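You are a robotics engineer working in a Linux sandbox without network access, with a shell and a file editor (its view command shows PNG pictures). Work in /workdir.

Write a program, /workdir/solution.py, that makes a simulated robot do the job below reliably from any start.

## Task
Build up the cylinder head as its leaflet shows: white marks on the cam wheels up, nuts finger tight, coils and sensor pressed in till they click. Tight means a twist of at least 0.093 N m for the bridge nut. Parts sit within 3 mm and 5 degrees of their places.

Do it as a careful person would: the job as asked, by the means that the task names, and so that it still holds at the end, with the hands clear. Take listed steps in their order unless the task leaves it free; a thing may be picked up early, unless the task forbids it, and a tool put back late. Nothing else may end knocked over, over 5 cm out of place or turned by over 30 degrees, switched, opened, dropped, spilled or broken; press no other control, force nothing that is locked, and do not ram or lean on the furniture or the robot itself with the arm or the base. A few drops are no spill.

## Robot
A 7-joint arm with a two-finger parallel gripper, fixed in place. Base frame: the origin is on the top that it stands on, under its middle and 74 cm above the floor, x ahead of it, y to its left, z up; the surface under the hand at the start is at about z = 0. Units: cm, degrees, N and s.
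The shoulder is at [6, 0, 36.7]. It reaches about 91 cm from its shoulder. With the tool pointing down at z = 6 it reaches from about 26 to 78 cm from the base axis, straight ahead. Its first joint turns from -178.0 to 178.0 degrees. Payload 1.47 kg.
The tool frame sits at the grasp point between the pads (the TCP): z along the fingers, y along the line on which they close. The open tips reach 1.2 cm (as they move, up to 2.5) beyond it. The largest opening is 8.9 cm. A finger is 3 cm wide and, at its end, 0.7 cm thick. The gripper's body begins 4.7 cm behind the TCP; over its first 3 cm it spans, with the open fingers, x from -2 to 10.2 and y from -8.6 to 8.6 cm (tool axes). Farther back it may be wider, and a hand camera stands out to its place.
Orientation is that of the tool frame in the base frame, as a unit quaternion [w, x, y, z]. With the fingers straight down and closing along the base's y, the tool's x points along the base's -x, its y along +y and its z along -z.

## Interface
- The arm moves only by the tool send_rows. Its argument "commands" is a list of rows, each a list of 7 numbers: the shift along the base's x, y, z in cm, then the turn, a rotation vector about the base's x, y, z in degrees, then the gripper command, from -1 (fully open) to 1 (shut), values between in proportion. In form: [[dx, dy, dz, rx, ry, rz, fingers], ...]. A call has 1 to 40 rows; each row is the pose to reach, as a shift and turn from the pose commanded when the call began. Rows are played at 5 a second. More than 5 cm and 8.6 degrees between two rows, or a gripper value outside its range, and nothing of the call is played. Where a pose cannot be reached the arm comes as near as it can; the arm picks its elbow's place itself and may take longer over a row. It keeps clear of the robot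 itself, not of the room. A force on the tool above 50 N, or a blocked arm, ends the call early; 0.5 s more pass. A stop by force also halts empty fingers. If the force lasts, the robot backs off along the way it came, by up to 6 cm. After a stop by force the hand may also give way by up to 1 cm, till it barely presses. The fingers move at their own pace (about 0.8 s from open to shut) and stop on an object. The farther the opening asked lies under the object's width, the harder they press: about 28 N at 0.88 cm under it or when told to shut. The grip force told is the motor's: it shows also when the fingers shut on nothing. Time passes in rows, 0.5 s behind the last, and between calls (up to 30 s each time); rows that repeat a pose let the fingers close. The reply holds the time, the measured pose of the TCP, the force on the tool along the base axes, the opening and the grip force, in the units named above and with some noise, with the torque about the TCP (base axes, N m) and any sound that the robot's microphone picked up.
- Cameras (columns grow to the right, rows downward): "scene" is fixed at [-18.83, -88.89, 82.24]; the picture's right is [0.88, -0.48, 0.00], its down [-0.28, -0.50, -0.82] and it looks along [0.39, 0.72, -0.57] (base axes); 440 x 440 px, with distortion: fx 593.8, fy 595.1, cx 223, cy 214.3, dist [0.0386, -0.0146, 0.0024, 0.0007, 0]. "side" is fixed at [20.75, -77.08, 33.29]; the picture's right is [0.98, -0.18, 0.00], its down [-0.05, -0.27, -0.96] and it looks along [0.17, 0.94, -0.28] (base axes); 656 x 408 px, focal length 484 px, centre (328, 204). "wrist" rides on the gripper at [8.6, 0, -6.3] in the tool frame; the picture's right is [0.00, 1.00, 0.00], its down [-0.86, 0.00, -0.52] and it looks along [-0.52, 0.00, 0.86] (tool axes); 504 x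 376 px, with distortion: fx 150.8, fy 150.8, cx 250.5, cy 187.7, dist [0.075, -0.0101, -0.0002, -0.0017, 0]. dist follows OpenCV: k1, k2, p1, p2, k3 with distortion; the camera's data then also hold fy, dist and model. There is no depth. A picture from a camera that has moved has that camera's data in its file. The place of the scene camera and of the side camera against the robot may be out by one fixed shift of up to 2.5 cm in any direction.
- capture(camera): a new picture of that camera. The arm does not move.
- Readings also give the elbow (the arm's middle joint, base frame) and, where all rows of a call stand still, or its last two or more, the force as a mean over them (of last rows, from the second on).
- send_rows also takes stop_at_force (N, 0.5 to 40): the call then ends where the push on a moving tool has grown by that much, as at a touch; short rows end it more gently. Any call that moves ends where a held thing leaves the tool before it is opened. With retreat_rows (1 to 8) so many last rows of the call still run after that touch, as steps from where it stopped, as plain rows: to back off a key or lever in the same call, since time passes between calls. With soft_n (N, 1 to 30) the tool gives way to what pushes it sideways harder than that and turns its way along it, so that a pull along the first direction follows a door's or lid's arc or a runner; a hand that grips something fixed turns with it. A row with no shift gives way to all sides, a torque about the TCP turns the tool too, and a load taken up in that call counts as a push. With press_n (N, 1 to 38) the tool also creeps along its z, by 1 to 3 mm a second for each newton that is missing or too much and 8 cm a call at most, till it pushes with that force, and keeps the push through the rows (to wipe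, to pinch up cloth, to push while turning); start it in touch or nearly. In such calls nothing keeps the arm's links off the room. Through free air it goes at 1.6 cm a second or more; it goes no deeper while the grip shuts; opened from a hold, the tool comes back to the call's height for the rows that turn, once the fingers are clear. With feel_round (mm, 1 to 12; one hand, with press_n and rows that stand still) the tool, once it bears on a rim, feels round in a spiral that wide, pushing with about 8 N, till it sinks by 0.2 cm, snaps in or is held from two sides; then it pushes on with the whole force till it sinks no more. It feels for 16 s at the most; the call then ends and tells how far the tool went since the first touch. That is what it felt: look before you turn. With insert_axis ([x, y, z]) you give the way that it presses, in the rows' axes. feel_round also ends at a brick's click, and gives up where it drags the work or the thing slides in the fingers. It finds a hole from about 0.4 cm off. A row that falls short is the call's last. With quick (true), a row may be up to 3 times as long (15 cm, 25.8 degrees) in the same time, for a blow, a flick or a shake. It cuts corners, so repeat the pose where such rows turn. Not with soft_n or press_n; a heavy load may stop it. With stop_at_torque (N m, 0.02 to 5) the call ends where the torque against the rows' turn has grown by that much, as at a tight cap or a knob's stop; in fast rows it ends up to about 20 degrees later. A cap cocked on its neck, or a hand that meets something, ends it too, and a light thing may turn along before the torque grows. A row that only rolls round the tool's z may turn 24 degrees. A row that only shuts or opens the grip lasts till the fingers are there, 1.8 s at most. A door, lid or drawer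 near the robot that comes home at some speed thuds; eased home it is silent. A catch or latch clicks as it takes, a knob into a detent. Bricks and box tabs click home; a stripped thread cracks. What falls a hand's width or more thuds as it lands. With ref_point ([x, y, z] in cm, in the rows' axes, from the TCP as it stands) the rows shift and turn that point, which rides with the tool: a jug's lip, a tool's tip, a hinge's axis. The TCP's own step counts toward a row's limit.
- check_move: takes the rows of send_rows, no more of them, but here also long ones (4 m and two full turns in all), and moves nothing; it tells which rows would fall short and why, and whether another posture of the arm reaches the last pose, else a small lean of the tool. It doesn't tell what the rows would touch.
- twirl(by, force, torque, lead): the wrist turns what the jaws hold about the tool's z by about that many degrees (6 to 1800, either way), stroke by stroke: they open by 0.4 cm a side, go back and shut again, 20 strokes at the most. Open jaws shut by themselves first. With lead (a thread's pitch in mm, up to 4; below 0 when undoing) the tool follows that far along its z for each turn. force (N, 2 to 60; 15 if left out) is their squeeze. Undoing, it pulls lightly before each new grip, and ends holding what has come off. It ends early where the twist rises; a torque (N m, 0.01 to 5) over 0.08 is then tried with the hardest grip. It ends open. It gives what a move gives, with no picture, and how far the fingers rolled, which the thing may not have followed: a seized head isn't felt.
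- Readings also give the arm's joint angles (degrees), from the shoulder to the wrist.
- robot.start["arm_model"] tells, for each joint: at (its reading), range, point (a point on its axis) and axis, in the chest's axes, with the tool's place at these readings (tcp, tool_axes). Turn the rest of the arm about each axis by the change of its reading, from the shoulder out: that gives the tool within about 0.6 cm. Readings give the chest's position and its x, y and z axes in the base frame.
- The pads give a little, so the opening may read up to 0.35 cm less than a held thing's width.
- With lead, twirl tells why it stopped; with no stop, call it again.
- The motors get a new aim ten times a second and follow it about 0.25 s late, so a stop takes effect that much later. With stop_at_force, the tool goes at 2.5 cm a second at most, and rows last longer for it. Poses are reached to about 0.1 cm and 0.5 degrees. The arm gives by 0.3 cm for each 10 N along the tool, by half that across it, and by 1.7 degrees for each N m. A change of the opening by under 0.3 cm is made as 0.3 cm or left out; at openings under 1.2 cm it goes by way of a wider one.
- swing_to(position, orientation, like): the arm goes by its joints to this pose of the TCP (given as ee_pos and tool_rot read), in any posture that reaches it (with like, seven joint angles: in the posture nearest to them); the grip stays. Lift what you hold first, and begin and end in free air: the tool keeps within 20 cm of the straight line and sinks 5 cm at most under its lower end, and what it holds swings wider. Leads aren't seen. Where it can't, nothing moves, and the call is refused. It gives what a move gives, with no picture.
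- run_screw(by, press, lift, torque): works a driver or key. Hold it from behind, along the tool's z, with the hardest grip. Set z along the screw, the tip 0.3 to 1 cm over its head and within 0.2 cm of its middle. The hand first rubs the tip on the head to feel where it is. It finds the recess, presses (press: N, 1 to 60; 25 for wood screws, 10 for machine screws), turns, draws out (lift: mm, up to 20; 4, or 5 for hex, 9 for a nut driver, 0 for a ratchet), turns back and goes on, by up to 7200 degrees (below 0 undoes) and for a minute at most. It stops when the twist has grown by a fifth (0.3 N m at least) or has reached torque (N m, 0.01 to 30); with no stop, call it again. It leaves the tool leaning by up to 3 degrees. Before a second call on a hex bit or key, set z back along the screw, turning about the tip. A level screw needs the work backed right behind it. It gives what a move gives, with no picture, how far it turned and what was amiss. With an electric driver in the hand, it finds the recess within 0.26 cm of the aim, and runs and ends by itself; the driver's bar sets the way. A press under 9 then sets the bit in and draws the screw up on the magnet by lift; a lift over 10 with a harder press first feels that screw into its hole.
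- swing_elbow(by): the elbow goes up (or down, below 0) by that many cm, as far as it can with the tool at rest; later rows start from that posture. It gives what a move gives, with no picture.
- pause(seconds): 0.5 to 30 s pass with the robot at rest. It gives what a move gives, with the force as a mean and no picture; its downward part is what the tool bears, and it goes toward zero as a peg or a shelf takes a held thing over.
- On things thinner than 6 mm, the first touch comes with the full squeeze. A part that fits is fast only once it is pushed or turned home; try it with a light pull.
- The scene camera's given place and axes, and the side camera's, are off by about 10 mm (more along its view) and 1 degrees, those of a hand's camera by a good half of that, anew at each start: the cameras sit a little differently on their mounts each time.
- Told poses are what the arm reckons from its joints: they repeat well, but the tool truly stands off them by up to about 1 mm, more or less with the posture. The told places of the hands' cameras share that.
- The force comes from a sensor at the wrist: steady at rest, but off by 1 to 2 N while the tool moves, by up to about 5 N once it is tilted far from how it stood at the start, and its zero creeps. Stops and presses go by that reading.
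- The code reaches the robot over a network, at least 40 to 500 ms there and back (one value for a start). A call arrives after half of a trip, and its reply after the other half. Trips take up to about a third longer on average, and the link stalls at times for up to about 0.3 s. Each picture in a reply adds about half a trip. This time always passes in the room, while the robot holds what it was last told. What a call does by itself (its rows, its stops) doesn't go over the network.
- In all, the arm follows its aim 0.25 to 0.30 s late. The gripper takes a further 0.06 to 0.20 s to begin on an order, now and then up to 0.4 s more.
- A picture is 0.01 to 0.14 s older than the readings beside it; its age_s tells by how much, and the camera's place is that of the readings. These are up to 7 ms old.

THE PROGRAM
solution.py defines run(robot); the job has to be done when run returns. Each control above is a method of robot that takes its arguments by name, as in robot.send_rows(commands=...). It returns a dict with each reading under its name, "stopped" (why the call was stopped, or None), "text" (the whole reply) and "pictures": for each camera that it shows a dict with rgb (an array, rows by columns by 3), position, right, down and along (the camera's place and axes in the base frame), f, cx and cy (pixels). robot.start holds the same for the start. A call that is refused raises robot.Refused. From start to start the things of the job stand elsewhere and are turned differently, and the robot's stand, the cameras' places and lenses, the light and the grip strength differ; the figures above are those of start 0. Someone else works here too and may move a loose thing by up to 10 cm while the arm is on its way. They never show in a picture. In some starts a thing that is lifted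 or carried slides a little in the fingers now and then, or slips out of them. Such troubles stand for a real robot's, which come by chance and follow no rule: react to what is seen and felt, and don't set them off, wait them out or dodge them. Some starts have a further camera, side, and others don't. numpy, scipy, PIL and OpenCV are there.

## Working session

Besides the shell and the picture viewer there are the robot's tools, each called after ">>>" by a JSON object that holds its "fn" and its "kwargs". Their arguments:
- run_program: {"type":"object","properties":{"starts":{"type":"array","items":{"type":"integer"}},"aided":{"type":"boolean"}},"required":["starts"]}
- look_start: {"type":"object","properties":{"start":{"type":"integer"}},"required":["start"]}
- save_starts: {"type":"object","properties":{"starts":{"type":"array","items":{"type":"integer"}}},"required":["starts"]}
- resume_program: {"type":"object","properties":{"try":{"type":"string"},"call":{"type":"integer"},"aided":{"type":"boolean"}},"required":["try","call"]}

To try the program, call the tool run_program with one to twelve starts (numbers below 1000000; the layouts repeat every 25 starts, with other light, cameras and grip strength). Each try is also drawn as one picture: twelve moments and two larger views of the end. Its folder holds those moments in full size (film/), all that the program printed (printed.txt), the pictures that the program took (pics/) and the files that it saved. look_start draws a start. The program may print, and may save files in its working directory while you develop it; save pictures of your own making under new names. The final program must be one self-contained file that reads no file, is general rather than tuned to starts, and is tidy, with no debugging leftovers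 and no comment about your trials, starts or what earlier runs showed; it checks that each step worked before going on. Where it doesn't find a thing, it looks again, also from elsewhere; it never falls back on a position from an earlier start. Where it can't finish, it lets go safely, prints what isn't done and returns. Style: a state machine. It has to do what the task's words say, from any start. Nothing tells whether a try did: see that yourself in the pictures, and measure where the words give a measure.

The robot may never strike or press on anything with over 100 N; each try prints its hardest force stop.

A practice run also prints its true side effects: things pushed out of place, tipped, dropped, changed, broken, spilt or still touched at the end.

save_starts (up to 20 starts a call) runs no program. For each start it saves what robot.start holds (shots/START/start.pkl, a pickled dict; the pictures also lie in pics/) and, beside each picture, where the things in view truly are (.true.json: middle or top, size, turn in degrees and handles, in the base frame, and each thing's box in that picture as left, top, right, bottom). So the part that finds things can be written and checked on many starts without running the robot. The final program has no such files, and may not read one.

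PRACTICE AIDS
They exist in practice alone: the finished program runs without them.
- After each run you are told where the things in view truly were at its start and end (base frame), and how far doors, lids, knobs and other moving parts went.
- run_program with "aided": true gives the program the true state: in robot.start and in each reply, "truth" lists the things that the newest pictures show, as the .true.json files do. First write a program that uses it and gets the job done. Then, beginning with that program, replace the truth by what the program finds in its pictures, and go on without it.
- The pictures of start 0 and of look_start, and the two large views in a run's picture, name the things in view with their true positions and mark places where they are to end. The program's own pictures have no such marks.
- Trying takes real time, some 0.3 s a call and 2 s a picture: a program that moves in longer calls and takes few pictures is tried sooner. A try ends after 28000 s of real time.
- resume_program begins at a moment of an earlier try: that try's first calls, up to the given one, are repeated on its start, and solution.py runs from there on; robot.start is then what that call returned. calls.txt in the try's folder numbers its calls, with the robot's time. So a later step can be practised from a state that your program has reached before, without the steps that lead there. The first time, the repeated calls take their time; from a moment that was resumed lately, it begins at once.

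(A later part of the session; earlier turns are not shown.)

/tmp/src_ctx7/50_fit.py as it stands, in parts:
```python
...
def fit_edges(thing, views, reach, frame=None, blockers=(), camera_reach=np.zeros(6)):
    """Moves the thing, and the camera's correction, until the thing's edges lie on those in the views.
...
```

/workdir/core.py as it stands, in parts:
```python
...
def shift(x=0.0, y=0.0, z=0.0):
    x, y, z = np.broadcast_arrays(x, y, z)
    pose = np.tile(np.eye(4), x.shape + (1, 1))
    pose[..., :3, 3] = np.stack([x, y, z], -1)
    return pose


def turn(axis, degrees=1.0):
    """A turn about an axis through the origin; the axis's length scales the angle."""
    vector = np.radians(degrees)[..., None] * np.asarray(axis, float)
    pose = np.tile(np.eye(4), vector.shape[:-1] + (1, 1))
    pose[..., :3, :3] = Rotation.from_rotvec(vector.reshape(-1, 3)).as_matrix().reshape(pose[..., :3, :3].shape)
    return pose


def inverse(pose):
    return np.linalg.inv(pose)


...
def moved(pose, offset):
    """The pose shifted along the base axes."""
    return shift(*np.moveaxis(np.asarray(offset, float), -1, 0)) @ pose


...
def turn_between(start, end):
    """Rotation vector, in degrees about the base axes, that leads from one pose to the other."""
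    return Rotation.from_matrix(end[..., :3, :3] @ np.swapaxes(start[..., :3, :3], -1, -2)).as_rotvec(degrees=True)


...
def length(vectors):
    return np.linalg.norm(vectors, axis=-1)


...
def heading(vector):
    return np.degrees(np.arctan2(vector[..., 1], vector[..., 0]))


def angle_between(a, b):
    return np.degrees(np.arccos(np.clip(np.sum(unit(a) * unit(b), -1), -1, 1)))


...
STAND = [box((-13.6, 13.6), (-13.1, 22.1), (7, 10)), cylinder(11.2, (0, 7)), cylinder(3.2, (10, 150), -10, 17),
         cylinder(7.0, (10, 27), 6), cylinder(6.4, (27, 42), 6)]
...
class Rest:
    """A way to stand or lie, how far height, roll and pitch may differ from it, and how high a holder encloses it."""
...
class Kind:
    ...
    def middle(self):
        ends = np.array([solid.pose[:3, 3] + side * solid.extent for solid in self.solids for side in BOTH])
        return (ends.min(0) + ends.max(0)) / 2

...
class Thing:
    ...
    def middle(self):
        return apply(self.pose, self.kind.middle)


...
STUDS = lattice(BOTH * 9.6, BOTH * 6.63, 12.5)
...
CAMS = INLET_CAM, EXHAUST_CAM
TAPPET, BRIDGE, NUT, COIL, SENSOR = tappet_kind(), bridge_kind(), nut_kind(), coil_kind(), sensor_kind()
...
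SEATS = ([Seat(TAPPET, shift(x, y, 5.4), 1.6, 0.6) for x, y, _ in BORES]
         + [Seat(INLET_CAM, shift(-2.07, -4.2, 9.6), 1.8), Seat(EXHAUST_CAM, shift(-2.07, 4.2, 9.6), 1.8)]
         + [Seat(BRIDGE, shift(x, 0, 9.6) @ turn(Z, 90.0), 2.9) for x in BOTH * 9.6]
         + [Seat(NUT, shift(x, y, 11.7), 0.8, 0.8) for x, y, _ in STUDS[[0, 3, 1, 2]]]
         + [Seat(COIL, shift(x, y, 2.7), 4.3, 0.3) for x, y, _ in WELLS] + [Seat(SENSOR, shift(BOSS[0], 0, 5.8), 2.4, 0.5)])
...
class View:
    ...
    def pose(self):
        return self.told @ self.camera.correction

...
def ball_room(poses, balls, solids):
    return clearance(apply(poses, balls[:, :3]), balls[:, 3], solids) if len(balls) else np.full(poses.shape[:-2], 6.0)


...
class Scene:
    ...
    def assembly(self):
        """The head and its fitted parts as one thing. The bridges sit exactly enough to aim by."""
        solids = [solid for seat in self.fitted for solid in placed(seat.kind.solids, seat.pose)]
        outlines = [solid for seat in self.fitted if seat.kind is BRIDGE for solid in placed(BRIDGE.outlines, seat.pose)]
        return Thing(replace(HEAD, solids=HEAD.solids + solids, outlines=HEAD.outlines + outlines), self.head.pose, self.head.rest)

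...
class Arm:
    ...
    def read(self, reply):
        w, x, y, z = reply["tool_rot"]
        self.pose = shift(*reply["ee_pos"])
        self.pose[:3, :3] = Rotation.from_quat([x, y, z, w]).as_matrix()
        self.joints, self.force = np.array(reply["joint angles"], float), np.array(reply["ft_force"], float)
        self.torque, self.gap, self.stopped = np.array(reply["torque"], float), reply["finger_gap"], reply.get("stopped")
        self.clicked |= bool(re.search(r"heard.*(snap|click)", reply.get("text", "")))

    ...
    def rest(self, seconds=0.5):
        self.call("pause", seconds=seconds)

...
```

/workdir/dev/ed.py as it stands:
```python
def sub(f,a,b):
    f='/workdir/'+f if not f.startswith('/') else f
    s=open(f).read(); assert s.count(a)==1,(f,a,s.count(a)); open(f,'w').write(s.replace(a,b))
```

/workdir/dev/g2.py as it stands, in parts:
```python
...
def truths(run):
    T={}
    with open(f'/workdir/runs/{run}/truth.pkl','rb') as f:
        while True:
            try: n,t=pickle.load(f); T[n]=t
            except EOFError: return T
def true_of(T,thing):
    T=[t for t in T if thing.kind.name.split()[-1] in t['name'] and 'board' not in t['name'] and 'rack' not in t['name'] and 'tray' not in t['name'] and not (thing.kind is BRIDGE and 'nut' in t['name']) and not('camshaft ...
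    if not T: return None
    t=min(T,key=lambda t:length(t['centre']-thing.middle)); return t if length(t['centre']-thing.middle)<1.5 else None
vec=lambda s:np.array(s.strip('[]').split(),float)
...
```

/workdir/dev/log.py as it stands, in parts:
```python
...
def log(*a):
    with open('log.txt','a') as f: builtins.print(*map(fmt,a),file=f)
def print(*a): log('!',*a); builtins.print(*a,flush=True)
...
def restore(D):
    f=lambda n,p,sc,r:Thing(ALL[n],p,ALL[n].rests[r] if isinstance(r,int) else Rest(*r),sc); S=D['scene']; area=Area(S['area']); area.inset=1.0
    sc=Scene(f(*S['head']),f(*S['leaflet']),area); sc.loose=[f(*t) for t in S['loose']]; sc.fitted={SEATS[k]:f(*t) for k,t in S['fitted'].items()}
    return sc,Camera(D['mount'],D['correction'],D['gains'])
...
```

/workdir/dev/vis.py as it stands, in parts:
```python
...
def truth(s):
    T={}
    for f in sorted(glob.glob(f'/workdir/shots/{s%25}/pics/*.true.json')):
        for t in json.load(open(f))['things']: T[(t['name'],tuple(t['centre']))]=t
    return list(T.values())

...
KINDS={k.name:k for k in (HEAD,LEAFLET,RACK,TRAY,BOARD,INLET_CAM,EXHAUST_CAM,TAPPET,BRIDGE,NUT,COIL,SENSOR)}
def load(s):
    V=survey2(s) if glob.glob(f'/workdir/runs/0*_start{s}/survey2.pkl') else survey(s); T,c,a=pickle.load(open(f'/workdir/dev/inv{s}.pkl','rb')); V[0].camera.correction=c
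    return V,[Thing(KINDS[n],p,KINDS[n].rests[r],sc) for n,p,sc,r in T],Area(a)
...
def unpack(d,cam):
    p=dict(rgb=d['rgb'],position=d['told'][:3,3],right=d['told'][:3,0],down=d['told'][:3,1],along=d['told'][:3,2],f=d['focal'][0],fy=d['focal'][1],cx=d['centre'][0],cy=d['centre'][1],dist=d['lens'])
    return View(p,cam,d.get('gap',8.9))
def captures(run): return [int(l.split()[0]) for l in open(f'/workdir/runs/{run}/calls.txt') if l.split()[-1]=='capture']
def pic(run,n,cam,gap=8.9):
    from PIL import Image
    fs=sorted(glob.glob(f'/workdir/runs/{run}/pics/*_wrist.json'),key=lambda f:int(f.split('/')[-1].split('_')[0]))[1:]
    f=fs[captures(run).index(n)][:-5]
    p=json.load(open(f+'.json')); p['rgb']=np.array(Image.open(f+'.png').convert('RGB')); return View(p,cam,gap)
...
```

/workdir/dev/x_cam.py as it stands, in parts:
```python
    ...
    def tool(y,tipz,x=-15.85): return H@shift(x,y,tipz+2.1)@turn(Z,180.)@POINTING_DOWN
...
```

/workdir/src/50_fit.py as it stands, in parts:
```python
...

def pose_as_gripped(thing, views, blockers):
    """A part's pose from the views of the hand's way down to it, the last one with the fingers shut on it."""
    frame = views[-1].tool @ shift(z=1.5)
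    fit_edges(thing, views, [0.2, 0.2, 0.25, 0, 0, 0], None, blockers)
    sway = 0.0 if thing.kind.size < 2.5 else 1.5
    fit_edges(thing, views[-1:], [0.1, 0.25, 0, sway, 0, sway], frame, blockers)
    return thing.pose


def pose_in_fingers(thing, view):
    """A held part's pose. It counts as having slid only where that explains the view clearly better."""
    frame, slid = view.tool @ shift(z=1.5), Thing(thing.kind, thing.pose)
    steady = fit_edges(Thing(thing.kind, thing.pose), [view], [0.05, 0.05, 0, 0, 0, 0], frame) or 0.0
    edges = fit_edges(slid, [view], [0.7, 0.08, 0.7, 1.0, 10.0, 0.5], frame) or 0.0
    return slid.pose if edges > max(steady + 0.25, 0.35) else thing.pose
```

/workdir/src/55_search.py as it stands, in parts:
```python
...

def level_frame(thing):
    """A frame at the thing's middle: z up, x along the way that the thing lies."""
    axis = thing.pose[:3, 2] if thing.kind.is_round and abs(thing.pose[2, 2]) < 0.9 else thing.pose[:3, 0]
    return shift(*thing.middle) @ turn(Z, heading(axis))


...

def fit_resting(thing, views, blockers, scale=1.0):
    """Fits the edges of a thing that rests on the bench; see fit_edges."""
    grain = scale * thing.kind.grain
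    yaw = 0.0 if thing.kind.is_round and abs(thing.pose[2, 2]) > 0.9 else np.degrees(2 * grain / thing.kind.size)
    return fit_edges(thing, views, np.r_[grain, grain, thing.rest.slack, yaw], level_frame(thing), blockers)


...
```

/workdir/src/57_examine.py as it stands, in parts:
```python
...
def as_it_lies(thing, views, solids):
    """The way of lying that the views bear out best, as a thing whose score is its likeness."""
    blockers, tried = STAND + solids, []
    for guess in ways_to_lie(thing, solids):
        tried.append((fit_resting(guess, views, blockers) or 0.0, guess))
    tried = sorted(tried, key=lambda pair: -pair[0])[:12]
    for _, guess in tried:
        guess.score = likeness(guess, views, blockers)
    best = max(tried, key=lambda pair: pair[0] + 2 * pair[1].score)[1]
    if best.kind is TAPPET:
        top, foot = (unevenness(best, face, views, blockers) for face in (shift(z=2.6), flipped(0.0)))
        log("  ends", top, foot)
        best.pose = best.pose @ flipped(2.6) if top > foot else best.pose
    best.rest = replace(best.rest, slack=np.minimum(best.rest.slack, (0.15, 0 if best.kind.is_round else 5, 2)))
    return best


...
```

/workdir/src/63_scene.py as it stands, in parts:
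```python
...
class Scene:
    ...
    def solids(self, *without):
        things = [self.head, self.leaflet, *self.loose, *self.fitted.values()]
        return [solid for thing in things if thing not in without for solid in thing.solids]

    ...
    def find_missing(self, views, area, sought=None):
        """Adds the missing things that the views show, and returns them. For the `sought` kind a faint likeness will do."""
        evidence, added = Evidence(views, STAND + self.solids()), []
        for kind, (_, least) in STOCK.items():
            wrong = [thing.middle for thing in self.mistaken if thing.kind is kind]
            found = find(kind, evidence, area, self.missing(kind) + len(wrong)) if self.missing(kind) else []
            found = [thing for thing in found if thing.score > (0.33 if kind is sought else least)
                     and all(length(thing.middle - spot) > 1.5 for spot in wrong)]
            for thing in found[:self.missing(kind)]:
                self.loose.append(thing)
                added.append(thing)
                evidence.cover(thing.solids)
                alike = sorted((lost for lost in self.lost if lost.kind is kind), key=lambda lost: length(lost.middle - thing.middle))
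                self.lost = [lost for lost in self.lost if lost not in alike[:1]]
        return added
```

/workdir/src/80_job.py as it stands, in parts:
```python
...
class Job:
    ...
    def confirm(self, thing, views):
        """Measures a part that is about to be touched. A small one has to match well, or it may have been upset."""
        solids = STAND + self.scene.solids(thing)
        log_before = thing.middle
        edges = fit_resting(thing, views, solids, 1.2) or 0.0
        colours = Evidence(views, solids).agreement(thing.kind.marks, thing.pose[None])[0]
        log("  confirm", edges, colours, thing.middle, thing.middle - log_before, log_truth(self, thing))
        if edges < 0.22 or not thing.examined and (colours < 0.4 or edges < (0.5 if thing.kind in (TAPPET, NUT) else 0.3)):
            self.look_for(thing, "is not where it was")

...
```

```bash
cd /workdir/dev; export OMP_NUM_THREADS=1; grep -h -A2 "lowered" ../runs/032*/log.txt | grep -B1 -A1 "pressed {}" | grep -E "lowered|pressed" | cut -c1-75; python3 - <<'E'
from ed import sub
sub('src/55_search.py','''def level_frame(thing):
    """A frame at the thing's middle: z up, x along the way that the thing lies."""
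    axis = thing.pose[:3, 2] if thing.kind.is_round and abs(thing.pose[2, 2]) < 0.9 else thing.pose[:3, 0]
    return shift(*thing.middle) @ turn(Z, heading(axis))
''','''def lying_axis(thing):
    return thing.pose[:3, 2] if thing.kind.is_round and abs(thing.pose[2, 2]) < 0.9 else thing.pose[:3, 0]


def level_frame(thing):
    """A frame at the thing's middle: z up, x along the way that the thing lies."""
    return shift(*thing.middle) @ turn(Z, heading(lying_axis(thing)))


def settle(thing, solids):
    """Lays a thing that leans on nothing just as it has to rest on the bench, since pictures tell its height less well."""
    kind, frame = thing.kind, level_frame(thing)
    resting = min((Thing(kind, rest.pose) for rest in (*kind.rests, *kind.upsets)),
                  key=lambda other: abs(other.middle[2] - thing.middle[2]) + 4 * abs(other.pose[2, 2] - thing.pose[2, 2]))
    rise, pitch = resting.middle[2] - thing.middle[2], angle_between(lying_axis(resting), Z) - angle_between(lying_axis(thing), Z)
    if rise > -0.5 and abs(pitch) < 6 and ball_room(thing.pose, kind.balls, solids) > 0.5:
        thing.pose = frame @ shift(z=rise) @ turn(Y, pitch) @ inverse(frame) @ thing.pose
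''')
sub('src/55_search.py','''def fit_resting(thing, views, blockers, scale=1.0):
    """Fits the edges of a thing that rests on the bench; see fit_edges."""
    grain = scale * thing.kind.grain
    yaw = 0.0 if thing.kind.is_round and abs(thing.pose[2, 2]) > 0.9 else np.degrees(2 * grain / thing.kind.size)
    return fit_edges(thing, views, np.r_[grain, grain, thing.rest.slack, yaw], level_frame(thing), blockers)
''','''def fit_resting(thing, views, blockers, settled=False):
    """Fits the edges of a thing that rests on the bench; see fit_edges. Once it is `settled`, its height and pitch stay."""
    grain, slack = thing.kind.grain * (1.2 if settled else 1.0), np.multiply(thing.rest.slack, Y if settled else 1)
    yaw = 0.0 if thing.kind.is_round and abs(thing.pose[2, 2]) > 0.9 else np.degrees(2 * grain / thing.kind.size)
    return fit_edges(thing, views, np.r_[grain, grain, slack, yaw], level_frame(thing), blockers)
''')
sub('src/63_scene.py','''                self.lost = [lost for lost in self.lost if lost not in alike[:1]]
''','''                self.lost = [lost for lost in self.lost if lost not in alike[:1]]
        for thing in added:
            settle(thing, STAND + self.solids(thing))
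''')
sub('src/57_examine.py','''    best.rest = replace(best.rest, slack=np.minimum(best.rest.slack, (0.15, 0 if best.kind.is_round else 5, 2)))
''','''    best.rest = replace(best.rest, slack=np.minimum(best.rest.slack, 0 if best.kind.is_round else 5))
    settle(best, blockers)
''')
sub('src/80_job.py','edges = fit_resting(thing, views, solids, 1.2) or 0.0','edges = fit_resting(thing, views, solids, settled=True) or 0.0')
sub('src/50_fit.py','''def pose_as_gripped(thing, views, blockers):
    """A part's pose from the views of the hand's way down to it, the last one with the fingers shut on it."""
    frame = views[-1].tool @ shift(z=1.5)
    fit_edges(thing, views, [0.2, 0.2, 0.25, 0, 0, 0], None, blockers)
    sway = 0.0 if thing.kind.size < 2.5 else 1.5
    fit_edges(thing, views[-1:], [0.1, 0.25, 0, sway, 0, sway], frame, blockers)
    return thing.pose


def pose_in_fingers(thing, view):
    """A held part's pose. It counts as having slid only where that explains the view clearly better."""
    frame, slid = view.tool @ shift(z=1.5), Thing(thing.kind, thing.pose)
    steady = fit_edges(Thing(thing.kind, thing.pose), [view], [0.05, 0.05, 0, 0, 0, 0], frame) or 0.0
    edges = fit_edges(slid, [view], [0.7, 0.08, 0.7, 1.0, 10.0, 0.5], frame) or 0.0
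    return slid.pose if edges > max(steady + 0.25, 0.35) else thing.pose
''','''def pad_frame(tool):
    """A frame between the pads: y along the line on which they close, z as nearly straight down as they let a part slide."""
    return tool @ shift(z=1.5) @ turn(Y, np.degrees(np.arctan2(-tool[2, 0], -tool[2, 2])))


def pose_as_gripped(thing, view, blockers):
    """A part's pose once the fingers have shut on it, which may have pushed it aside."""
    sway = 0.0 if thing.kind.size < 2.5 else 1.5
    fit_edges(thing, [view], [0.08, 0.25, 0, sway, 0, sway], pad_frame(view.tool), blockers)
    return thing.pose


def in_fingers(thing, view):
    """A held part as the view shows it, scored by its edges. It counts as having slid only where that explains the
    view clearly better."""
    kind, frame, slid = thing.kind, pad_frame(view.tool), Thing(thing.kind, thing.pose)
    steady = fit_edges(Thing(kind, thing.pose), [view], [0.05, 0.05, 0, 0, 0, 0], frame) or 0.0
    slid.score = fit_edges(slid, [view], [0.2, 0.08, 0.9, 1.0, min(1.5 * kind.size, 10), 0.5], frame) or 0.0
    if kind in CAMS:
        slid.score = fit_edges(slid, [view], [0.2, 0.3, 0.3, 20, 2, 1], slid.pose) or 0.0
    return slid if slid.score > max(1.3 * steady + 0.05, 0.35) else replace(thing, score=steady)
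''')
E
cd ..; ./build.sh dev/log.py; cd dev; cat > g10.py <<'E'
from g2 import *
import os
n_all=0; S={}
for run in [r.split('/')[-1] for r in sorted(glob.glob('/workdir/runs/032_start*')+glob.glob('/workdir/runs/017_start*')+glob.glob('/workdir/runs/019_start4[0-5]'))]:
    if not os.path.exists(f'/workdir/runs/{run}/truth.pkl'): continue
    T=truths(run); L=open(f'/workdir/runs/{run}/log.txt').read().split('\n'); held=None
    for i,l in enumerate(L):
        if l.startswith('  plan'): mid=vec(re.findall(r'\[[^\]]*\]',l)[0])
        if l.startswith('  hand'):
            try:
                n=int(l.split()[2]); D=pickle.load(open(f'/workdir/runs/{run}/hand{n}.pkl','rb')); sc,cam=restore(D)
                v=pic(run,n,cam,D['gap'])
            except Exception as e: held=None; continue
            K=KINDS[D['kind']]
            if 'ref' in l:
                t=Thing(K,v.tool@inverse(D['grip'])); 
                if K in (TAPPET,NUT,BRIDGE) or K in (COIL,SENSOR):
                    t.pose=moved(t.pose,(mid-t.middle)*Z); fit_edges(t,[v],[.3,.3,0,0,0,0],None,STAND+sc.solids())
                held=inverse(v.tool)@t.pose; continue
            if held is None: continue
            t=Thing(K,v.tool@held); u=in_fingers(t,v); tr=true_of(T.get(n,[]),t); n_all+=1; S.setdefault(K.name,[]).append(u.score)
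            ch=not np.allclose(u.pose,t.pose); e0=np.array(tr['centre'])-t.middle if tr else 0*X
            if ch or length(e0)>0.3+.15*(K in CAMS) or u.score<.33:
                print(run[:3],run[-2:],n,K.name[:7],'CH' if ch else '  ',f'{u.score:.2f}','d',u.middle-t.middle,'rot',np.round(turn_between(t.pose,u.pose)@v.tool[:3,:3]),'true',e0 if tr else '',tr and tr['tilt'],D['gap'])
            held=inverse(v.tool)@u.pose
print(n_all)
for k,s in S.items(): print(k,len(s),np.percentile(s,[0,5,25,50]))
E
python3 g10.py
```

```text
  lowered True 0.87 [-0.30 -1.40 0.30] 2.75
  pressed {} -0.12 [0.01 -0.08] [-0.10 -2.90 1.70] None
  lowered True 0.98 [-0.20 -0.40 0.20] 2.80
  pressed {} 0.87 [-0.04 -0.12] [-3.10 -2.90 6.00] None
  pressed {'feel_round': 5} -0.15 [-0.08 -0.15] [-0.80 -0.80 1.50] stopped 
  lowered True 0.97 [0.10 -0.60 0.00] 2.80
  pressed {} -0.01 [0.02 -0.14] [0.00 -3.70 1.10] None
  lowered True 0.92 [0.50 -0.60 0.10] 2.80
  pressed {} -0.10 [0.03 -0.06] [-0.90 -2.40 9.10] None
  lowered True 0.88 [-0.10 -0.60 -0.10] 2.75
  pressed {} -0.14 [0.05 -0.10] [-3.00 -4.20 7.80] None
  lowered True 0.91 [-0.50 0.10 0.50] 2.81
  pressed {} -0.15 [-0.03 0.08] [-3.70 2.30 7.70] None
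  lowered True 1.06 [-0.30 0.20 -0.10] 2.77
  pressed {} 0.29 [-0.09 0.08] [-2.80 3.70 1.10] None
  lowered True 0.81 [-0.10 -0.10 -0.40] 2.81
  pressed {} -0.13 [0.02 -0.04] [-3.40 -1.00 9.90] None
  lowered True 0.75 [-0.20 -1.50 -0.10] 2.81
  pressed {} 0.17 [0.02 -0.08] [-1.00 -5.70 1.20] None
  lowered True 0.82 [0.20 -0.40 -1.30] 2.81
  pressed {} -0.15 [0.02 -0.04] [-2.50 -3.10 8.70] None
  lowered True 2.76 [-0.10 -0.80 0.00] 2.00
  pressed {} 2.71 [-0.05 -0.10] [-3.50 -3.60 8.10] None
  pressed {'feel_round': 5} 0.13 [-0.24 -0.29] [0.40 -0.70 -0.10] stopped i
  lowered True 4.27 [0.60 1.60 0.10] 3.00
  pressed {} 4.26 [0.10 0.03] [0.30 1.40 7.30] None
  pressed {'feel_round': 5} 4.03 [-0.48 -0.36] [1.00 3.00 0.20] None
  lowered True 3.83 [-0.40 0.30 -1.10] 2.96
  pressed {} 3.31 [-0.10 0.04] [-1.50 -0.10 -0.20] None
  pressed {'feel_round': 5} 0.12 [-0.48 -0.05] [0.10 2.50 7.00] None
  lowered True 0.85 [2.00 0.80 0.80] 2.81
  pressed {} -0.13 [0.09 0.08] [2.70 1.40 0.70] None
  lowered True 0.56 [1.50 0.00 -0.60] 2.81
  pressed {} -0.12 [0.10 0.03] [1.70 -2.90 7.50] None
  lowered True 0.82 [0.70 -0.70 0.60] 2.81
  pressed {} -0.25 [0.01 -0.01] [-1.20 -3.60 9.50] None
  lowered True 0.99 [0.80 -0.70 1.90] 2.81
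  pressed {} 0.89 [0.13 -0.05] [1.40 -5.40 8.50] None
  pressed {'feel_round': 5} -0.05 [0.15 -0.15] [1.00 -0.70 1.90] stopped in
  lowered True 0.78 [0.70 -0.20 0.80] 2.81
  pressed {} 0.79 [0.05 0.08] [-0.30 -1.90 9.00] None
  pressed {'feel_round': 5} 0.79 [0.28 -0.16] [0.00 -1.10 3.20] stopped in 
  lowered True 0.79 [0.70 0.10 1.50] 2.81
  pressed {} 0.79 [0.05 -0.00] [-0.20 -1.70 8.70] None
  pressed {'feel_round': 5} -0.51 [-0.02 -0.36] [0.00 0.30 2.60] stopped in
  lowered True 2.73 [1.40 0.70 0.40] 1.99
  pressed {} 2.73 [0.03 0.00] [-0.40 -2.10 7.00] None
  pressed {'feel_round': 5} 0.31 [-0.23 -0.21] [1.40 1.20 -0.90] stopped in
  lowered True 0.93 [-1.30 -0.10 1.00] 2.75
  pressed {} 0.33 [0.04 -0.08] [-2.20 -3.50 1.30] None
  lowered True 0.59 [-0.20 0.00 0.00] 2.81
  pressed {} -0.05 [-0.01 -0.07] [-1.20 0.60 9.40] None
  lowered True 0.85 [-1.50 -0.20 0.40] 2.81
  pressed {} -0.11 [0.04 -0.01] [-1.10 0.00 0.20] None
  pressed {} -0.20 [0.02 0.02] [-1.10 -0.10 0.10] stopped in row 6: the for
  lowered True 2.85 [-1.50 0.30 -0.40] 2.01
  pressed {} 2.04 [0.01 -0.01] [-1.40 -0.30 -0.20] None
  pressed {'feel_round': 5} 0.14 [0.02 -0.15] [-1.90 0.60 1.80] stopped in 
  lowered True 2.83 [-0.70 1.10 -0.30] 2.01
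  pressed {} 1.96 [0.00 0.07] [-0.80 0.80 -0.10] None
  pressed {'feel_round': 5} 0.10 [0.05 -0.03] [5.50 13.90 7.00] None
  lowered True 4.17 [-2.10 0.50 0.90] 2.96
  pressed {} 4.14 [0.04 -0.04] [-3.40 1.20 6.60] None
  pressed {'feel_round': 5} 0.23 [-0.25 -0.27] [-2.60 0.90 1.30] stopped in
  lowered True 1.92 [-2.50 1.90 1.30] 2.57
  pressed {} 1.91 [-0.02 0.02] [-3.30 3.00 7.50] None
  pressed {'feel_round': 5} -0.27 [-0.12 0.38] [-2.00 2.10 1.00] stopped in
  lowered True 1.08 [0.10 1.90 0.50] 2.81
  pressed {} 0.14 [0.03 0.13] [1.50 2.90 1.10] None
  lowered True 0.73 [-0.10 0.00 -0.30] 2.81
  pressed {} -0.20 [0.03 -0.12] [1.00 -4.40 6.40] None
  lowered True 0.85 [2.00 0.60 -1.10] 2.75
  pressed {} -0.15 [0.11 0.05] [2.40 -1.50 5.20] None
  lowered True 0.96 [0.10 -0.10 0.00] 2.75
  pressed {} -0.03 [0.03 -0.03] [2.90 -2.30 0.70] None
  lowered True 0.80 [0.10 -0.50 0.20] 2.81
  pressed {} -0.21 [0.05 -0.07] [-2.10 -5.00 7.20] None
  lowered True 2.70 [-0.60 -0.10 0.40] 2.00
  pressed {} 2.68 [-0.04 -0.07] [-1.90 -2.80 7.10] None
  pressed {'feel_round': 5} 0.43 [-0.31 -0.28] [-0.40 0.80 -0.90] stopped i
  lowered True 3.72 [-1.60 0.40 -1.80] 2.99
  pressed {} 2.69 [-0.05 -0.06] [-2.50 -0.70 -1.70] None
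  pressed {'feel_round': 5} 0.12 [0.10 -0.24] [-6.80 7.60 6.30] None
  lowered True 0.91 [-0.70 0.30 -0.10] 2.76
  pressed {} 0.14 [-0.03 0.04] [-2.90 4.00 1.30] None
  lowered True 0.88 [-0.90 0.50 -0.30] 2.76
  pressed {} -0.11 [0.03 0.03] [-3.70 -2.30 12.00] None
  lowered True 0.77 [-0.80 1.30 -0.50] 2.76
  pressed {} -0.18 [-0.01 -0.03] [-2.80 -1.90 11.40] None
  lowered True 1.64 [-0.70 1.50 -2.80] 3.00
  pressed {} 0.44 [-0.04 -0.04] [-2.10 1.10 -1.50] None
  pressed {'feel_round': 5} 0.16 [-0.31 -0.15] [1.30 0.80 5.10] None
  lowered True 4.11 [1.10 0.80 -2.60] 2.92
  pressed {} 3.42 [-0.08 -0.05] [-1.60 0.70 -2.30] None
  pressed {'feel_round': 5} 0.18 [-0.31 0.08] [-3.30 6.70 6.10] None
  lowered True 2.06 [0.10 2.60 -0.40] 2.56
  pressed {} 2.06 [0.01 -0.04] [-0.50 1.90 10.10] None
  pressed {'feel_round': 5} -0.19 [-0.12 0.42] [-0.60 2.40 0.00] stopped in
  lowered True 0.88 [-0.30 0.20 0.20] 2.76
  pressed {} -0.08 [-0.15 -0.03] [-2.80 1.70 0.80] None
  lowered True 0.73 [-0.30 -0.20 -0.30] 2.80
  pressed {} -0.17 [-0.07 0.01] [-5.40 -0.30 9.50] None
  lowered True 2.67 [-1.00 -0.80 -0.20] 2.00
  pressed {} 2.58 [-0.01 -0.07] [-3.80 -2.00 4.70] None
  pressed {'feel_round': 5} 0.02 [-0.15 -0.24] [-0.80 -0.90 -1.50] stopped 
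  lowered True 2.82 [-0.60 -0.40 -1.60] 2.00
  pressed {} 1.42 [0.01 0.00] [-0.30 -1.00 -1.60] None
  pressed {'feel_round': 5} 0.05 [0.03 -0.12] [-3.00 0.40 0.20] stopped in 
  lowered True 3.82 [-1.50 -1.30 -2.20] 2.93
  pressed {} 2.55 [-0.06 -0.03] [-1.90 -0.80 -2.30] None
  pressed {'feel_round': 5} 0.24 [-0.26 -0.40] [6.20 7.40 3.30] None
  lowered True 0.96 [-0.30 0.90 -0.20] 2.81
  pressed {} 0.00 [0.02 0.03] [-6.00 -0.40 11.20] None
  lowered True 1.11 [-0.20 1.10 -0.60] 2.81
  pressed {} 0.01 [0.00 0.08] [-1.20 4.10 -0.20] None
  lowered True 0.86 [0.50 1.00 -1.00] 2.77
  pressed {} -0.03 [0.03 0.06] [-2.10 0.40 10.50] None
  pressed {} -0.08 [-0.01 -0.02] [0.80 -0.20 0.40] stopped in row 6: the fo
  lowered True 0.43 [0.30 0.00 -6.90] 3.76
  pressed {} 0.33 [-0.01 0.04] [-1.90 -0.90 2.50] None
  lowered True 2.82 [0.00 0.40 -1.50] 2.01
  pressed {} 2.07 [-0.07 -0.04] [-2.80 -0.20 -1.10] None
  pressed {'feel_round': 5} -0.25 [-0.33 -0.04] [1.20 5.20 3.40] None
2773 solution.py
017 t0 683 nut    0.71 d [0. 0. 0.] rot [0. 0. 0.] true [-0.01 -0.32  0.25] 0 1.27
017 t0 687 nut    0.66 d [0. 0. 0.] rot [0. 0. 0.] true [ 0.27 -0.09  0.18] 1 1.27
017 t0 691 nut    0.69 d [0. 0. 0.] rot [0. 0. 0.] true [ 0.3  -0.1   0.19] 1 1.27
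017 t0 752 nut    0.72 d [0. 0. 0.] rot [0. 0. 0.] true [-0.04 -0.24  0.22] 0 1.49
017 t0 760 nut    0.83 d [0. 0. 0.] rot [0. 0. 0.] true [ 0.25 -0.1   0.18] 1 1.49
017 t0 795 nut CH 0.81 d [-0.07  0.02  0.27] rot [-0. -0.  0.] true [-0.08  0.09  0.22] 0 1.49
017 t1 862 nut    0.32 d [0. 0. 0.] rot [0. 0. 0.] true [0.11 0.07 0.15] 0 1.28
017 t1 870 nut CH 0.43 d [-0.03 -0.03  0.28] rot [-0. -0. -0.] true [-0.14 -0.13  0.2 ] 0 1.28
017 t2 388 tappet CH 0.74 d [-0.01 -0.04  0.07] rot [-0. -3.  0.] true [0.08 0.05 0.03] 180 2.76
017 t2 511 tappet    0.21 d [0. 0. 0.] rot [0. 0. 0.] true [-0.19  0.15  0.11] 90 2.6
017 t3 349 tappet CH 0.68 d [-0.    0.05 -0.46] rot [ 0. -0.  0.] true [-0.09 -0.22 -0.3 ] 3 2.75
017 t3 447 tappet CH 0.80 d [ 0.01  0.09 -0.49] rot [ 0. -2.  0.] true [-0.09  0.01 -0.53] 0 2.75
017 t3 530 exhaust    0.53 d [0. 0. 0.] rot [0. 0. 0.] true [-0.19  0.42 -0.12] 1 3.83
017 t3 707 nut    0.49 d [0. 0. 0.] rot [0. 0. 0.] true [-0.14 -0.18  0.23] 0 1.44
017 t3 755 nut CH 0.56 d [-0.2  -0.05  0.11] rot [-0. -0.  0.] true  None 1.44
017 t3 803 nut    0.69 d [0. 0. 0.] rot [0. 0. 0.] true [0.08 0.26 0.19] 0 1.48
017 t3 807 nut    0.53 d [0. 0. 0.] rot [0. 0. 0.] true [-0.35  0.18  0.14] 0 1.48
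017 t3 811 nut    0.56 d [0. 0. 0.] rot [0. 0. 0.] true [-0.42  0.21  0.16] 0 1.48
017 t3 850 nut    0.46 d [0. 0. 0.] rot [0. 0. 0.] true [0.06 0.32 0.25] 1 1.31
017 t5 662 nut    0.70 d [0. 0. 0.] rot [0. 0. 0.] true [0.17 0.16 0.19] 0 1.47
017 t5 671 nut    0.62 d [0. 0. 0.] rot [0. 0. 0.] true [-0.01  0.24  0.23] 0 1.47
017 t5 710 nut    0.56 d [0. 0. 0.] rot [0. 0. 0.] true [-0.02 -0.24  0.24] 0 1.32
017 t5 714 nut    0.69 d [0. 0. 0.] rot [0. 0. 0.] true [0.11 0.16 0.25] 0 1.29
017 t5 767 nut    0.63 d [0. 0. 0.] rot [0. 0. 0.] true [-0.26 -0.09  0.14] 0 1.47
017 t5 800 nut    0.57 d [0. 0. 0.] rot [0. 0. 0.] true [-0.21 -0.06  0.22] 1 1.47
017 t5 804 nut    0.67 d [0. 0. 0.] rot [0. 0. 0.] true [0.09 0.23 0.26] 0 1.47
017 t6 174 tappet CH 0.96 d [-0.02 -0.01 -1.1 ] rot [-0.  0. -0.] true [ 0.09 -0.02 -1.01] 1 2.8
017 t6 712 exhaust CH 0.51 d [ 0.   -0.   -0.28] rot [7. 0. 0.] true [ 0.03  0.27 -0.42] 7 3.8
017 t6 794 bridge    0.19 d [0. 0. 0.] rot [0. 0. 0.] true  None 2.0
017 t6 801 bridge    0.22 d [0. 0. 0.] rot [0. 0. 0.] true  None 2.0
017 t6 807 bridge CH 0.71 d [-0.    0.06 -0.55] rot [-0.  8.  0.] true [ 0.    0.11 -0.65] 8 2.0
017 t6 888 nut    0.73 d [0. 0. 0.] rot [0. 0. 0.] true [0.34 0.17 0.24] 0 1.48
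017 t6 894 nut    0.60 d [0. 0. 0.] rot [0. 0. 0.] true [0.28 0.21 0.23] 0 1.48
017 t6 898 nut    0.69 d [0. 0. 0.] rot [0. 0. 0.] true [0.29 0.17 0.22] 0 1.48
017 t6 938 nut    0.58 d [0. 0. 0.] rot [0. 0. 0.] true [-0.23 -0.2   0.18] 0 1.44
017 t6 943 nut    0.77 d [0. 0. 0.] rot [0. 0. 0.] true [0.09 0.36 0.15] 0 1.44
017 t6 947 nut    0.75 d [0. 0. 0.] rot [0. 0. 0.] true [0.1  0.36 0.21] 1 1.44
017 t6 1074 nut    0.57 d [0. 0. 0.] rot [0. 0. 0.] true [ 0.13 -0.18  0.24] 1 1.48
017 t8 297 tappet    0.32 d [0. 0. 0.] rot [0. 0. 0.] true [-0.79  0.25  0.07] 90 2.59
017 t8 302 tappet    0.17 d [0. 0. 0.] rot [0. 0. 0.] true [ 0.2  -0.84  0.08] 90 2.59
017 t8 306 tappet    0.23 d [0. 0. 0.] rot [0. 0. 0.] true [ 0.12 -0.84  0.06] 90 2.59
017 t8 321 tappet    0.15 d [0. 0. 0.] rot [0. 0. 0.] true [ 0.19 -0.8   0.03] 90 2.59
017 t8 325 tappet    0.14 d [0. 0. 0.] rot [0. 0. 0.] true [ 0.14 -0.8   0.04] 90 2.59
017 t8 329 tappet    0.22 d [0. 0. 0.] rot [0. 0. 0.] true [ 0.25 -0.84 -0.  ] 90 2.59
017 t8 344 tappet    0.18 d [0. 0. 0.] rot [0. 0. 0.] true [ 0.17 -0.83  0.06] 90 2.59
017 t8 348 tappet    0.18 d [0. 0. 0.] rot [0. 0. 0.] true [ 0.14 -0.82  0.06] 90 2.59
017 t8 352 tappet    0.25 d [0. 0. 0.] rot [0. 0. 0.] true [ 0.24 -0.87  0.03] 90 2.59
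017 t8 367 tappet    0.22 d [0. 0. 0.] rot [0. 0. 0.] true [ 0.15 -0.74  0.1 ] 90 2.59
017 t8 374 tappet    0.34 d [0. 0. 0.] rot [0. 0. 0.] true [ 0.77  0.15 -0.24] 90 2.59
017 t8 407 tappet    0.33 d [0. 0. 0.] rot [0. 0. 0.] true [0.27 0.05 0.12] 90 2.59
017 t8 412 tappet    0.29 d [0. 0. 0.] rot [0. 0. 0.] true [-0.05 -0.24  0.09] 90 2.59
017 t8 416 tappet    0.19 d [0. 0. 0.] rot [0. 0. 0.] true [-0.06 -0.27  0.12] 90 2.59
017 t8 431 tappet    0.25 d [0. 0. 0.] rot [0. 0. 0.] true [-0.01 -0.25  0.06] 90 2.59
017 t8 435 tappet    0.25 d [0. 0. 0.] rot [0. 0. 0.] true [-0.06 -0.31  0.06] 90 2.59
017 t8 439 tappet    0.20 d [0. 0. 0.] rot [0. 0. 0.] true [-0.02 -0.29  0.05] 90 2.59
017 t8 454 tappet    0.27 d [0. 0. 0.] rot [0. 0. 0.] true [-0.04 -0.34  0.1 ] 90 2.59
017 t8 458 tappet    0.26 d [0. 0. 0.] rot [0. 0. 0.] true [-0.05 -0.24  0.1 ] 90 2.59
017 t8 462 tappet    0.21 d [0. 0. 0.] rot [0. 0. 0.] true [ 0.01 -0.32  0.12] 90 2.59
017 t8 477 tappet    0.26 d [0. 0. 0.] rot [0. 0. 0.] true [-0.09 -0.22  0.09] 90 2.59
017 t8 484 tappet    0.35 d [0. 0. 0.] rot [0. 0. 0.] true [0.29 0.02 0.08] 90 2.59
017 t8 517 tappet    0.35 d [0. 0. 0.] rot [0. 0. 0.] true [ 0.3  -0.02  0.13] 90 2.59
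017 t8 522 tappet    0.24 d [0. 0. 0.] rot [0. 0. 0.] true [-0.06 -0.31  0.13] 90 2.59
017 t8 526 tappet    0.23 d [0. 0. 0.] rot [0. 0. 0.] true [-0.03 -0.29  0.06] 90 2.59
017 t8 541 tappet    0.24 d [0. 0. 0.] rot [0. 0. 0.] true [-0.04 -0.26  0.11] 90 2.59
017 t8 545 tappet    0.25 d [0. 0. 0.] rot [0. 0. 0.] true [ 0.02 -0.23  0.13] 90 2.59
017 t8 549 tappet    0.21 d [0. 0. 0.] rot [0. 0. 0.] true [ 0.01 -0.28  0.13] 90 2.59
017 t8 775 inlet c    0.59 d [0. 0. 0.] rot [0. 0. 0.] true [-0.07  0.44 -0.06] 2 3.79
017 t8 783 inlet c    0.56 d [0. 0. 0.] rot [0. 0. 0.] true [-0.07  0.47 -0.04] 1 3.79
017 t9 796 nut    0.76 d [0. 0. 0.] rot [0. 0. 0.] true [0.26 0.11 0.2 ] 0 1.49
017 t9 801 nut    0.65 d [0. 0. 0.] rot [0. 0. 0.] true [-0.08 -0.25  0.2 ] 0 1.49
017 t9 805 nut    0.67 d [0. 0. 0.] rot [0. 0. 0.] true [-0.06 -0.24  0.19] 0 1.49
017 t9 845 nut    0.65 d [0. 0. 0.] rot [0. 0. 0.] true [ 0.08 -0.3   0.22] 0 1.49
017 t9 850 nut    0.66 d [0. 0. 0.] rot [0. 0. 0.] true [ 0.15 -0.21  0.23] 0 1.49
017 t9 854 nut    0.68 d [0. 0. 0.] rot [0. 0. 0.] true [ 0.13 -0.24  0.19] 0 1.49
017 t9 898 nut    0.68 d [0. 0. 0.] rot [0. 0. 0.] true [-0.33 -0.18  0.15] 0 1.43
017 t9 906 nut    0.73 d [0. 0. 0.] rot [0. 0. 0.] true [ 0.22 -0.21  0.21] 0 1.43
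017 t9 910 nut    0.73 d [0. 0. 0.] rot [0. 0. 0.] true [ 0.18 -0.23  0.15] 0 1.43
032 60 805 exhaust CH 0.54 d [ 0.24 -0.32 -0.29] rot [-1. -0. -0.] true [ 0.57 -0.13 -0.32] 15 3.12
032 61 1115 bridge    0.65 d [0. 0. 0.] rot [0. 0. 0.] true [-0.07  0.3   0.06] 0 2.0
032 61 1153 bridge CH 0.75 d [ 0.12 -0.01 -0.21] rot [ 0. -1. -0.] true [-0.02  0.05 -0.33] 1 2.0
032 62 601 tappet CH 0.71 d [0.03 0.1  0.09] rot [-0. -1.  0.] true [-0.1  -0.13  0.04] 0 2.81
032 62 605 tappet    0.68 d [0. 0. 0.] rot [0. 0. 0.] true [-0.13 -0.28 -0.03] 0 2.81
032 62 618 tappet    0.39 d [0. 0. 0.] rot [0. 0. 0.] true [-0.09 -0.08 -0.27] 69 2.81
032 62 2101 coil CH 0.77 d [-0.16 -0.17  0.14] rot [-0. -0.  0.] true  None 2.96
032 63 1617 nut CH 0.57 d [ 0.06  0.17 -0.37] rot [ 0.  1. -0.] true  None 1.33
032 63 2430 coil CH 0.46 d [-0.07  0.39 -0.07] rot [ 2.  0. -1.] true  None 2.96
032 65 121 tappet CH 0.92 d [-0.02  0.06 -0.35] rot [0. 0. 0.] true [ 0.05  0.11 -0.31] 0 2.76
032 65 824 exhaust CH 0.59 d [ 0.   -0.06 -0.19] rot [-3. -0.  0.] true [-0.02  0.29 -0.3 ] 4 3.8
032 65 992 bridge CH 0.66 d [0.11 0.01 0.14] rot [ 0.  0. -0.] true [-0.04 -0.   -0.02] 0 2.0
032 65 2046 coil CH 0.67 d [ 0.15  0.   -0.12] rot [ 0.  0. -0.] true  None 1.92
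032 67 1118 nut CH 0.71 d [-0.13  0.01 -0.09] rot [ 0. -0.  0.] true [-0.22  0.07 -0.13] 1 1.29
032 67 1139 nut    0.65 d [0. 0. 0.] rot [0. 0. 0.] true [-0.28  0.09 -0.15] 0 1.29
032 67 1665 nut CH 0.75 d [-0.08  0.18 -0.2 ] rot [-0. -1.  0.] true [-0.18  0.27 -0.18] 0 1.48
942
tappet 461 [0.14 0.29 0.69 0.84]
inlet camshaft 45 [0.34 0.35 0.48 0.53]
exhaust camshaft 62 [0.39 0.41 0.53 0.57]
bridge 87 [0.19 0.58 0.65 0.73]
nut 171 [0.32 0.42 0.54 0.64]
sensor 47 [0.45 0.47 0.58 0.62]
coil 69 [0.35 0.41 0.48 0.57]
```

```bash
cd /workdir/dev; export OMP_NUM_THREADS=1; cat > g11.py <<'E'
from g2 import *
R={}
def chk(sc,seat,V,frame):
    seen,roll=Thing(seat.kind,frame,Rest(frame,(0.2,1,1),STUDS[0,2])),10*(seat.kind in CAMS)
    others=[t for s,t in sc.fitted.items() if s is seat]
    s=fit_edges(seen,V,[0.08+roll/50,0.08,0.7,roll,0,0],frame,STAND+sc.solids(*others)); return (s if s is not None else np.nan),seen.pose[2,3]-frame[2,3]
for f in sorted(glob.glob('/workdir/runs/032_*/check*.pkl')):
    D=pickle.load(open(f,'rb')); sc,cam=restore(D); V=[unpack(d,cam) for d in D['views']]; k=D['seat']; seat=SEATS[k]
    if not V: print('noviews',f); continue
    n=int(f.split('check')[-1][:-4]); run=f.split('/')[-2]; caps=captures(run); j=caps.index(max(c for c in caps if c<=n))
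    one=[pic(run,caps[j-len(V)],cam,4.6)]
    for tag,vs in (('one',one),('close',V)):
        head=sc.assembly(); e=fit_edges(head,vs,[.25,.25,.2,0,0,.3],shift(*(head.pose@seat.pose)[:3,3]),STAND+sc.solids(sc.head,*sc.fitted.values()))
        H=head.pose if (e or 0)>.3 else sc.head.pose
        R.setdefault((seat.kind.name[-6:],tag),[]).append(chk(sc,seat,vs,H@seat.pose))
        if k+1<len(SEATS) and tag=='close':
            nx=SEATS[k+1]; R.setdefault((nx.kind.name[-6:],'EMPTY'),[]).append(chk(sc,nx,vs,H@nx.pose))
for k in sorted(R):
    A=np.array(R[k]); A=A[np.isfinite(A[:,0])]; print(k,len(A),'score',np.percentile(A[:,0],[0,10,50,90,100]),'dz',np.percentile(A[:,1],[0,10,50,90,100]))
E
python3 g11.py
```

```text
('bridge', 'EMPTY') 12 score [0.16 0.18 0.23 0.35 0.37] dz [-0.37 -0.2  -0.05  0.02  0.04]
('bridge', 'close') 14 score [0.46 0.52 0.7  0.74 0.76] dz [-0.    0.01  0.04  0.09  0.09]
('bridge', 'one') 14 score [0.61 0.68 0.8  0.85 0.86] dz [0.04 0.05 0.09 0.17 0.26]
('coil', 'EMPTY') 13 score [0.13 0.14 0.16 0.23 0.23] dz [-0.25 -0.1   0.09  0.53  0.88]
('coil', 'close') 14 score [0.45 0.5  0.6  0.66 0.71] dz [0.21 0.26 0.32 0.38 0.41]
('coil', 'one') 14 score [0.55 0.57 0.7  0.79 0.86] dz [0.06 0.1  0.25 0.38 0.4 ]
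('mshaft', 'EMPTY') 16 score [0.12 0.14 0.19 0.29 0.31] dz [-0.82 -0.67 -0.45 -0.01  0.24]
('mshaft', 'close') 15 score [0.42 0.44 0.5  0.64 0.71] dz [0.05 0.06 0.1  0.15 0.2 ]
('mshaft', 'one') 15 score [0.52 0.57 0.63 0.71 0.72] dz [-0.09 -0.01  0.07  0.11  0.2 ]
('nut', 'EMPTY') 19 score [0.19 0.22 0.31 0.48 0.58] dz [-1.01 -0.61 -0.3   0.31  0.64]
('nut', 'close') 28 score [0.4  0.5  0.59 0.66 0.68] dz [-0.06 -0.01  0.04  0.1   0.16]
('nut', 'one') 28 score [0.44 0.48 0.59 0.7  0.78] dz [-0.61 -0.54 -0.07  0.15  0.26]
('sensor', 'EMPTY') 7 score [0.26 0.26 0.33 0.45 0.49] dz [0.11 0.28 0.58 0.81 0.86]
('sensor', 'close') 7 score [0.45 0.48 0.52 0.62 0.66] dz [-0.13 -0.08 -0.01  0.01  0.02]
('sensor', 'one') 7 score [0.51 0.56 0.71 0.8  0.81] dz [-0.21 -0.1   0.    0.04  0.08]
('tappet', 'EMPTY') 47 score [0.14 0.17 0.24 0.41 0.52] dz [-0.98 -0.18 -0.01  0.61  0.92]
('tappet', 'close') 64 score [0.44 0.47 0.59 0.72 0.8 ] dz [-0.23 -0.14 -0.09 -0.03  0.07]
('tappet', 'one') 64 score [0.52 0.59 0.78 0.95 0.97] dz [-0.48 -0.28 -0.11 -0.02  0.17]
```

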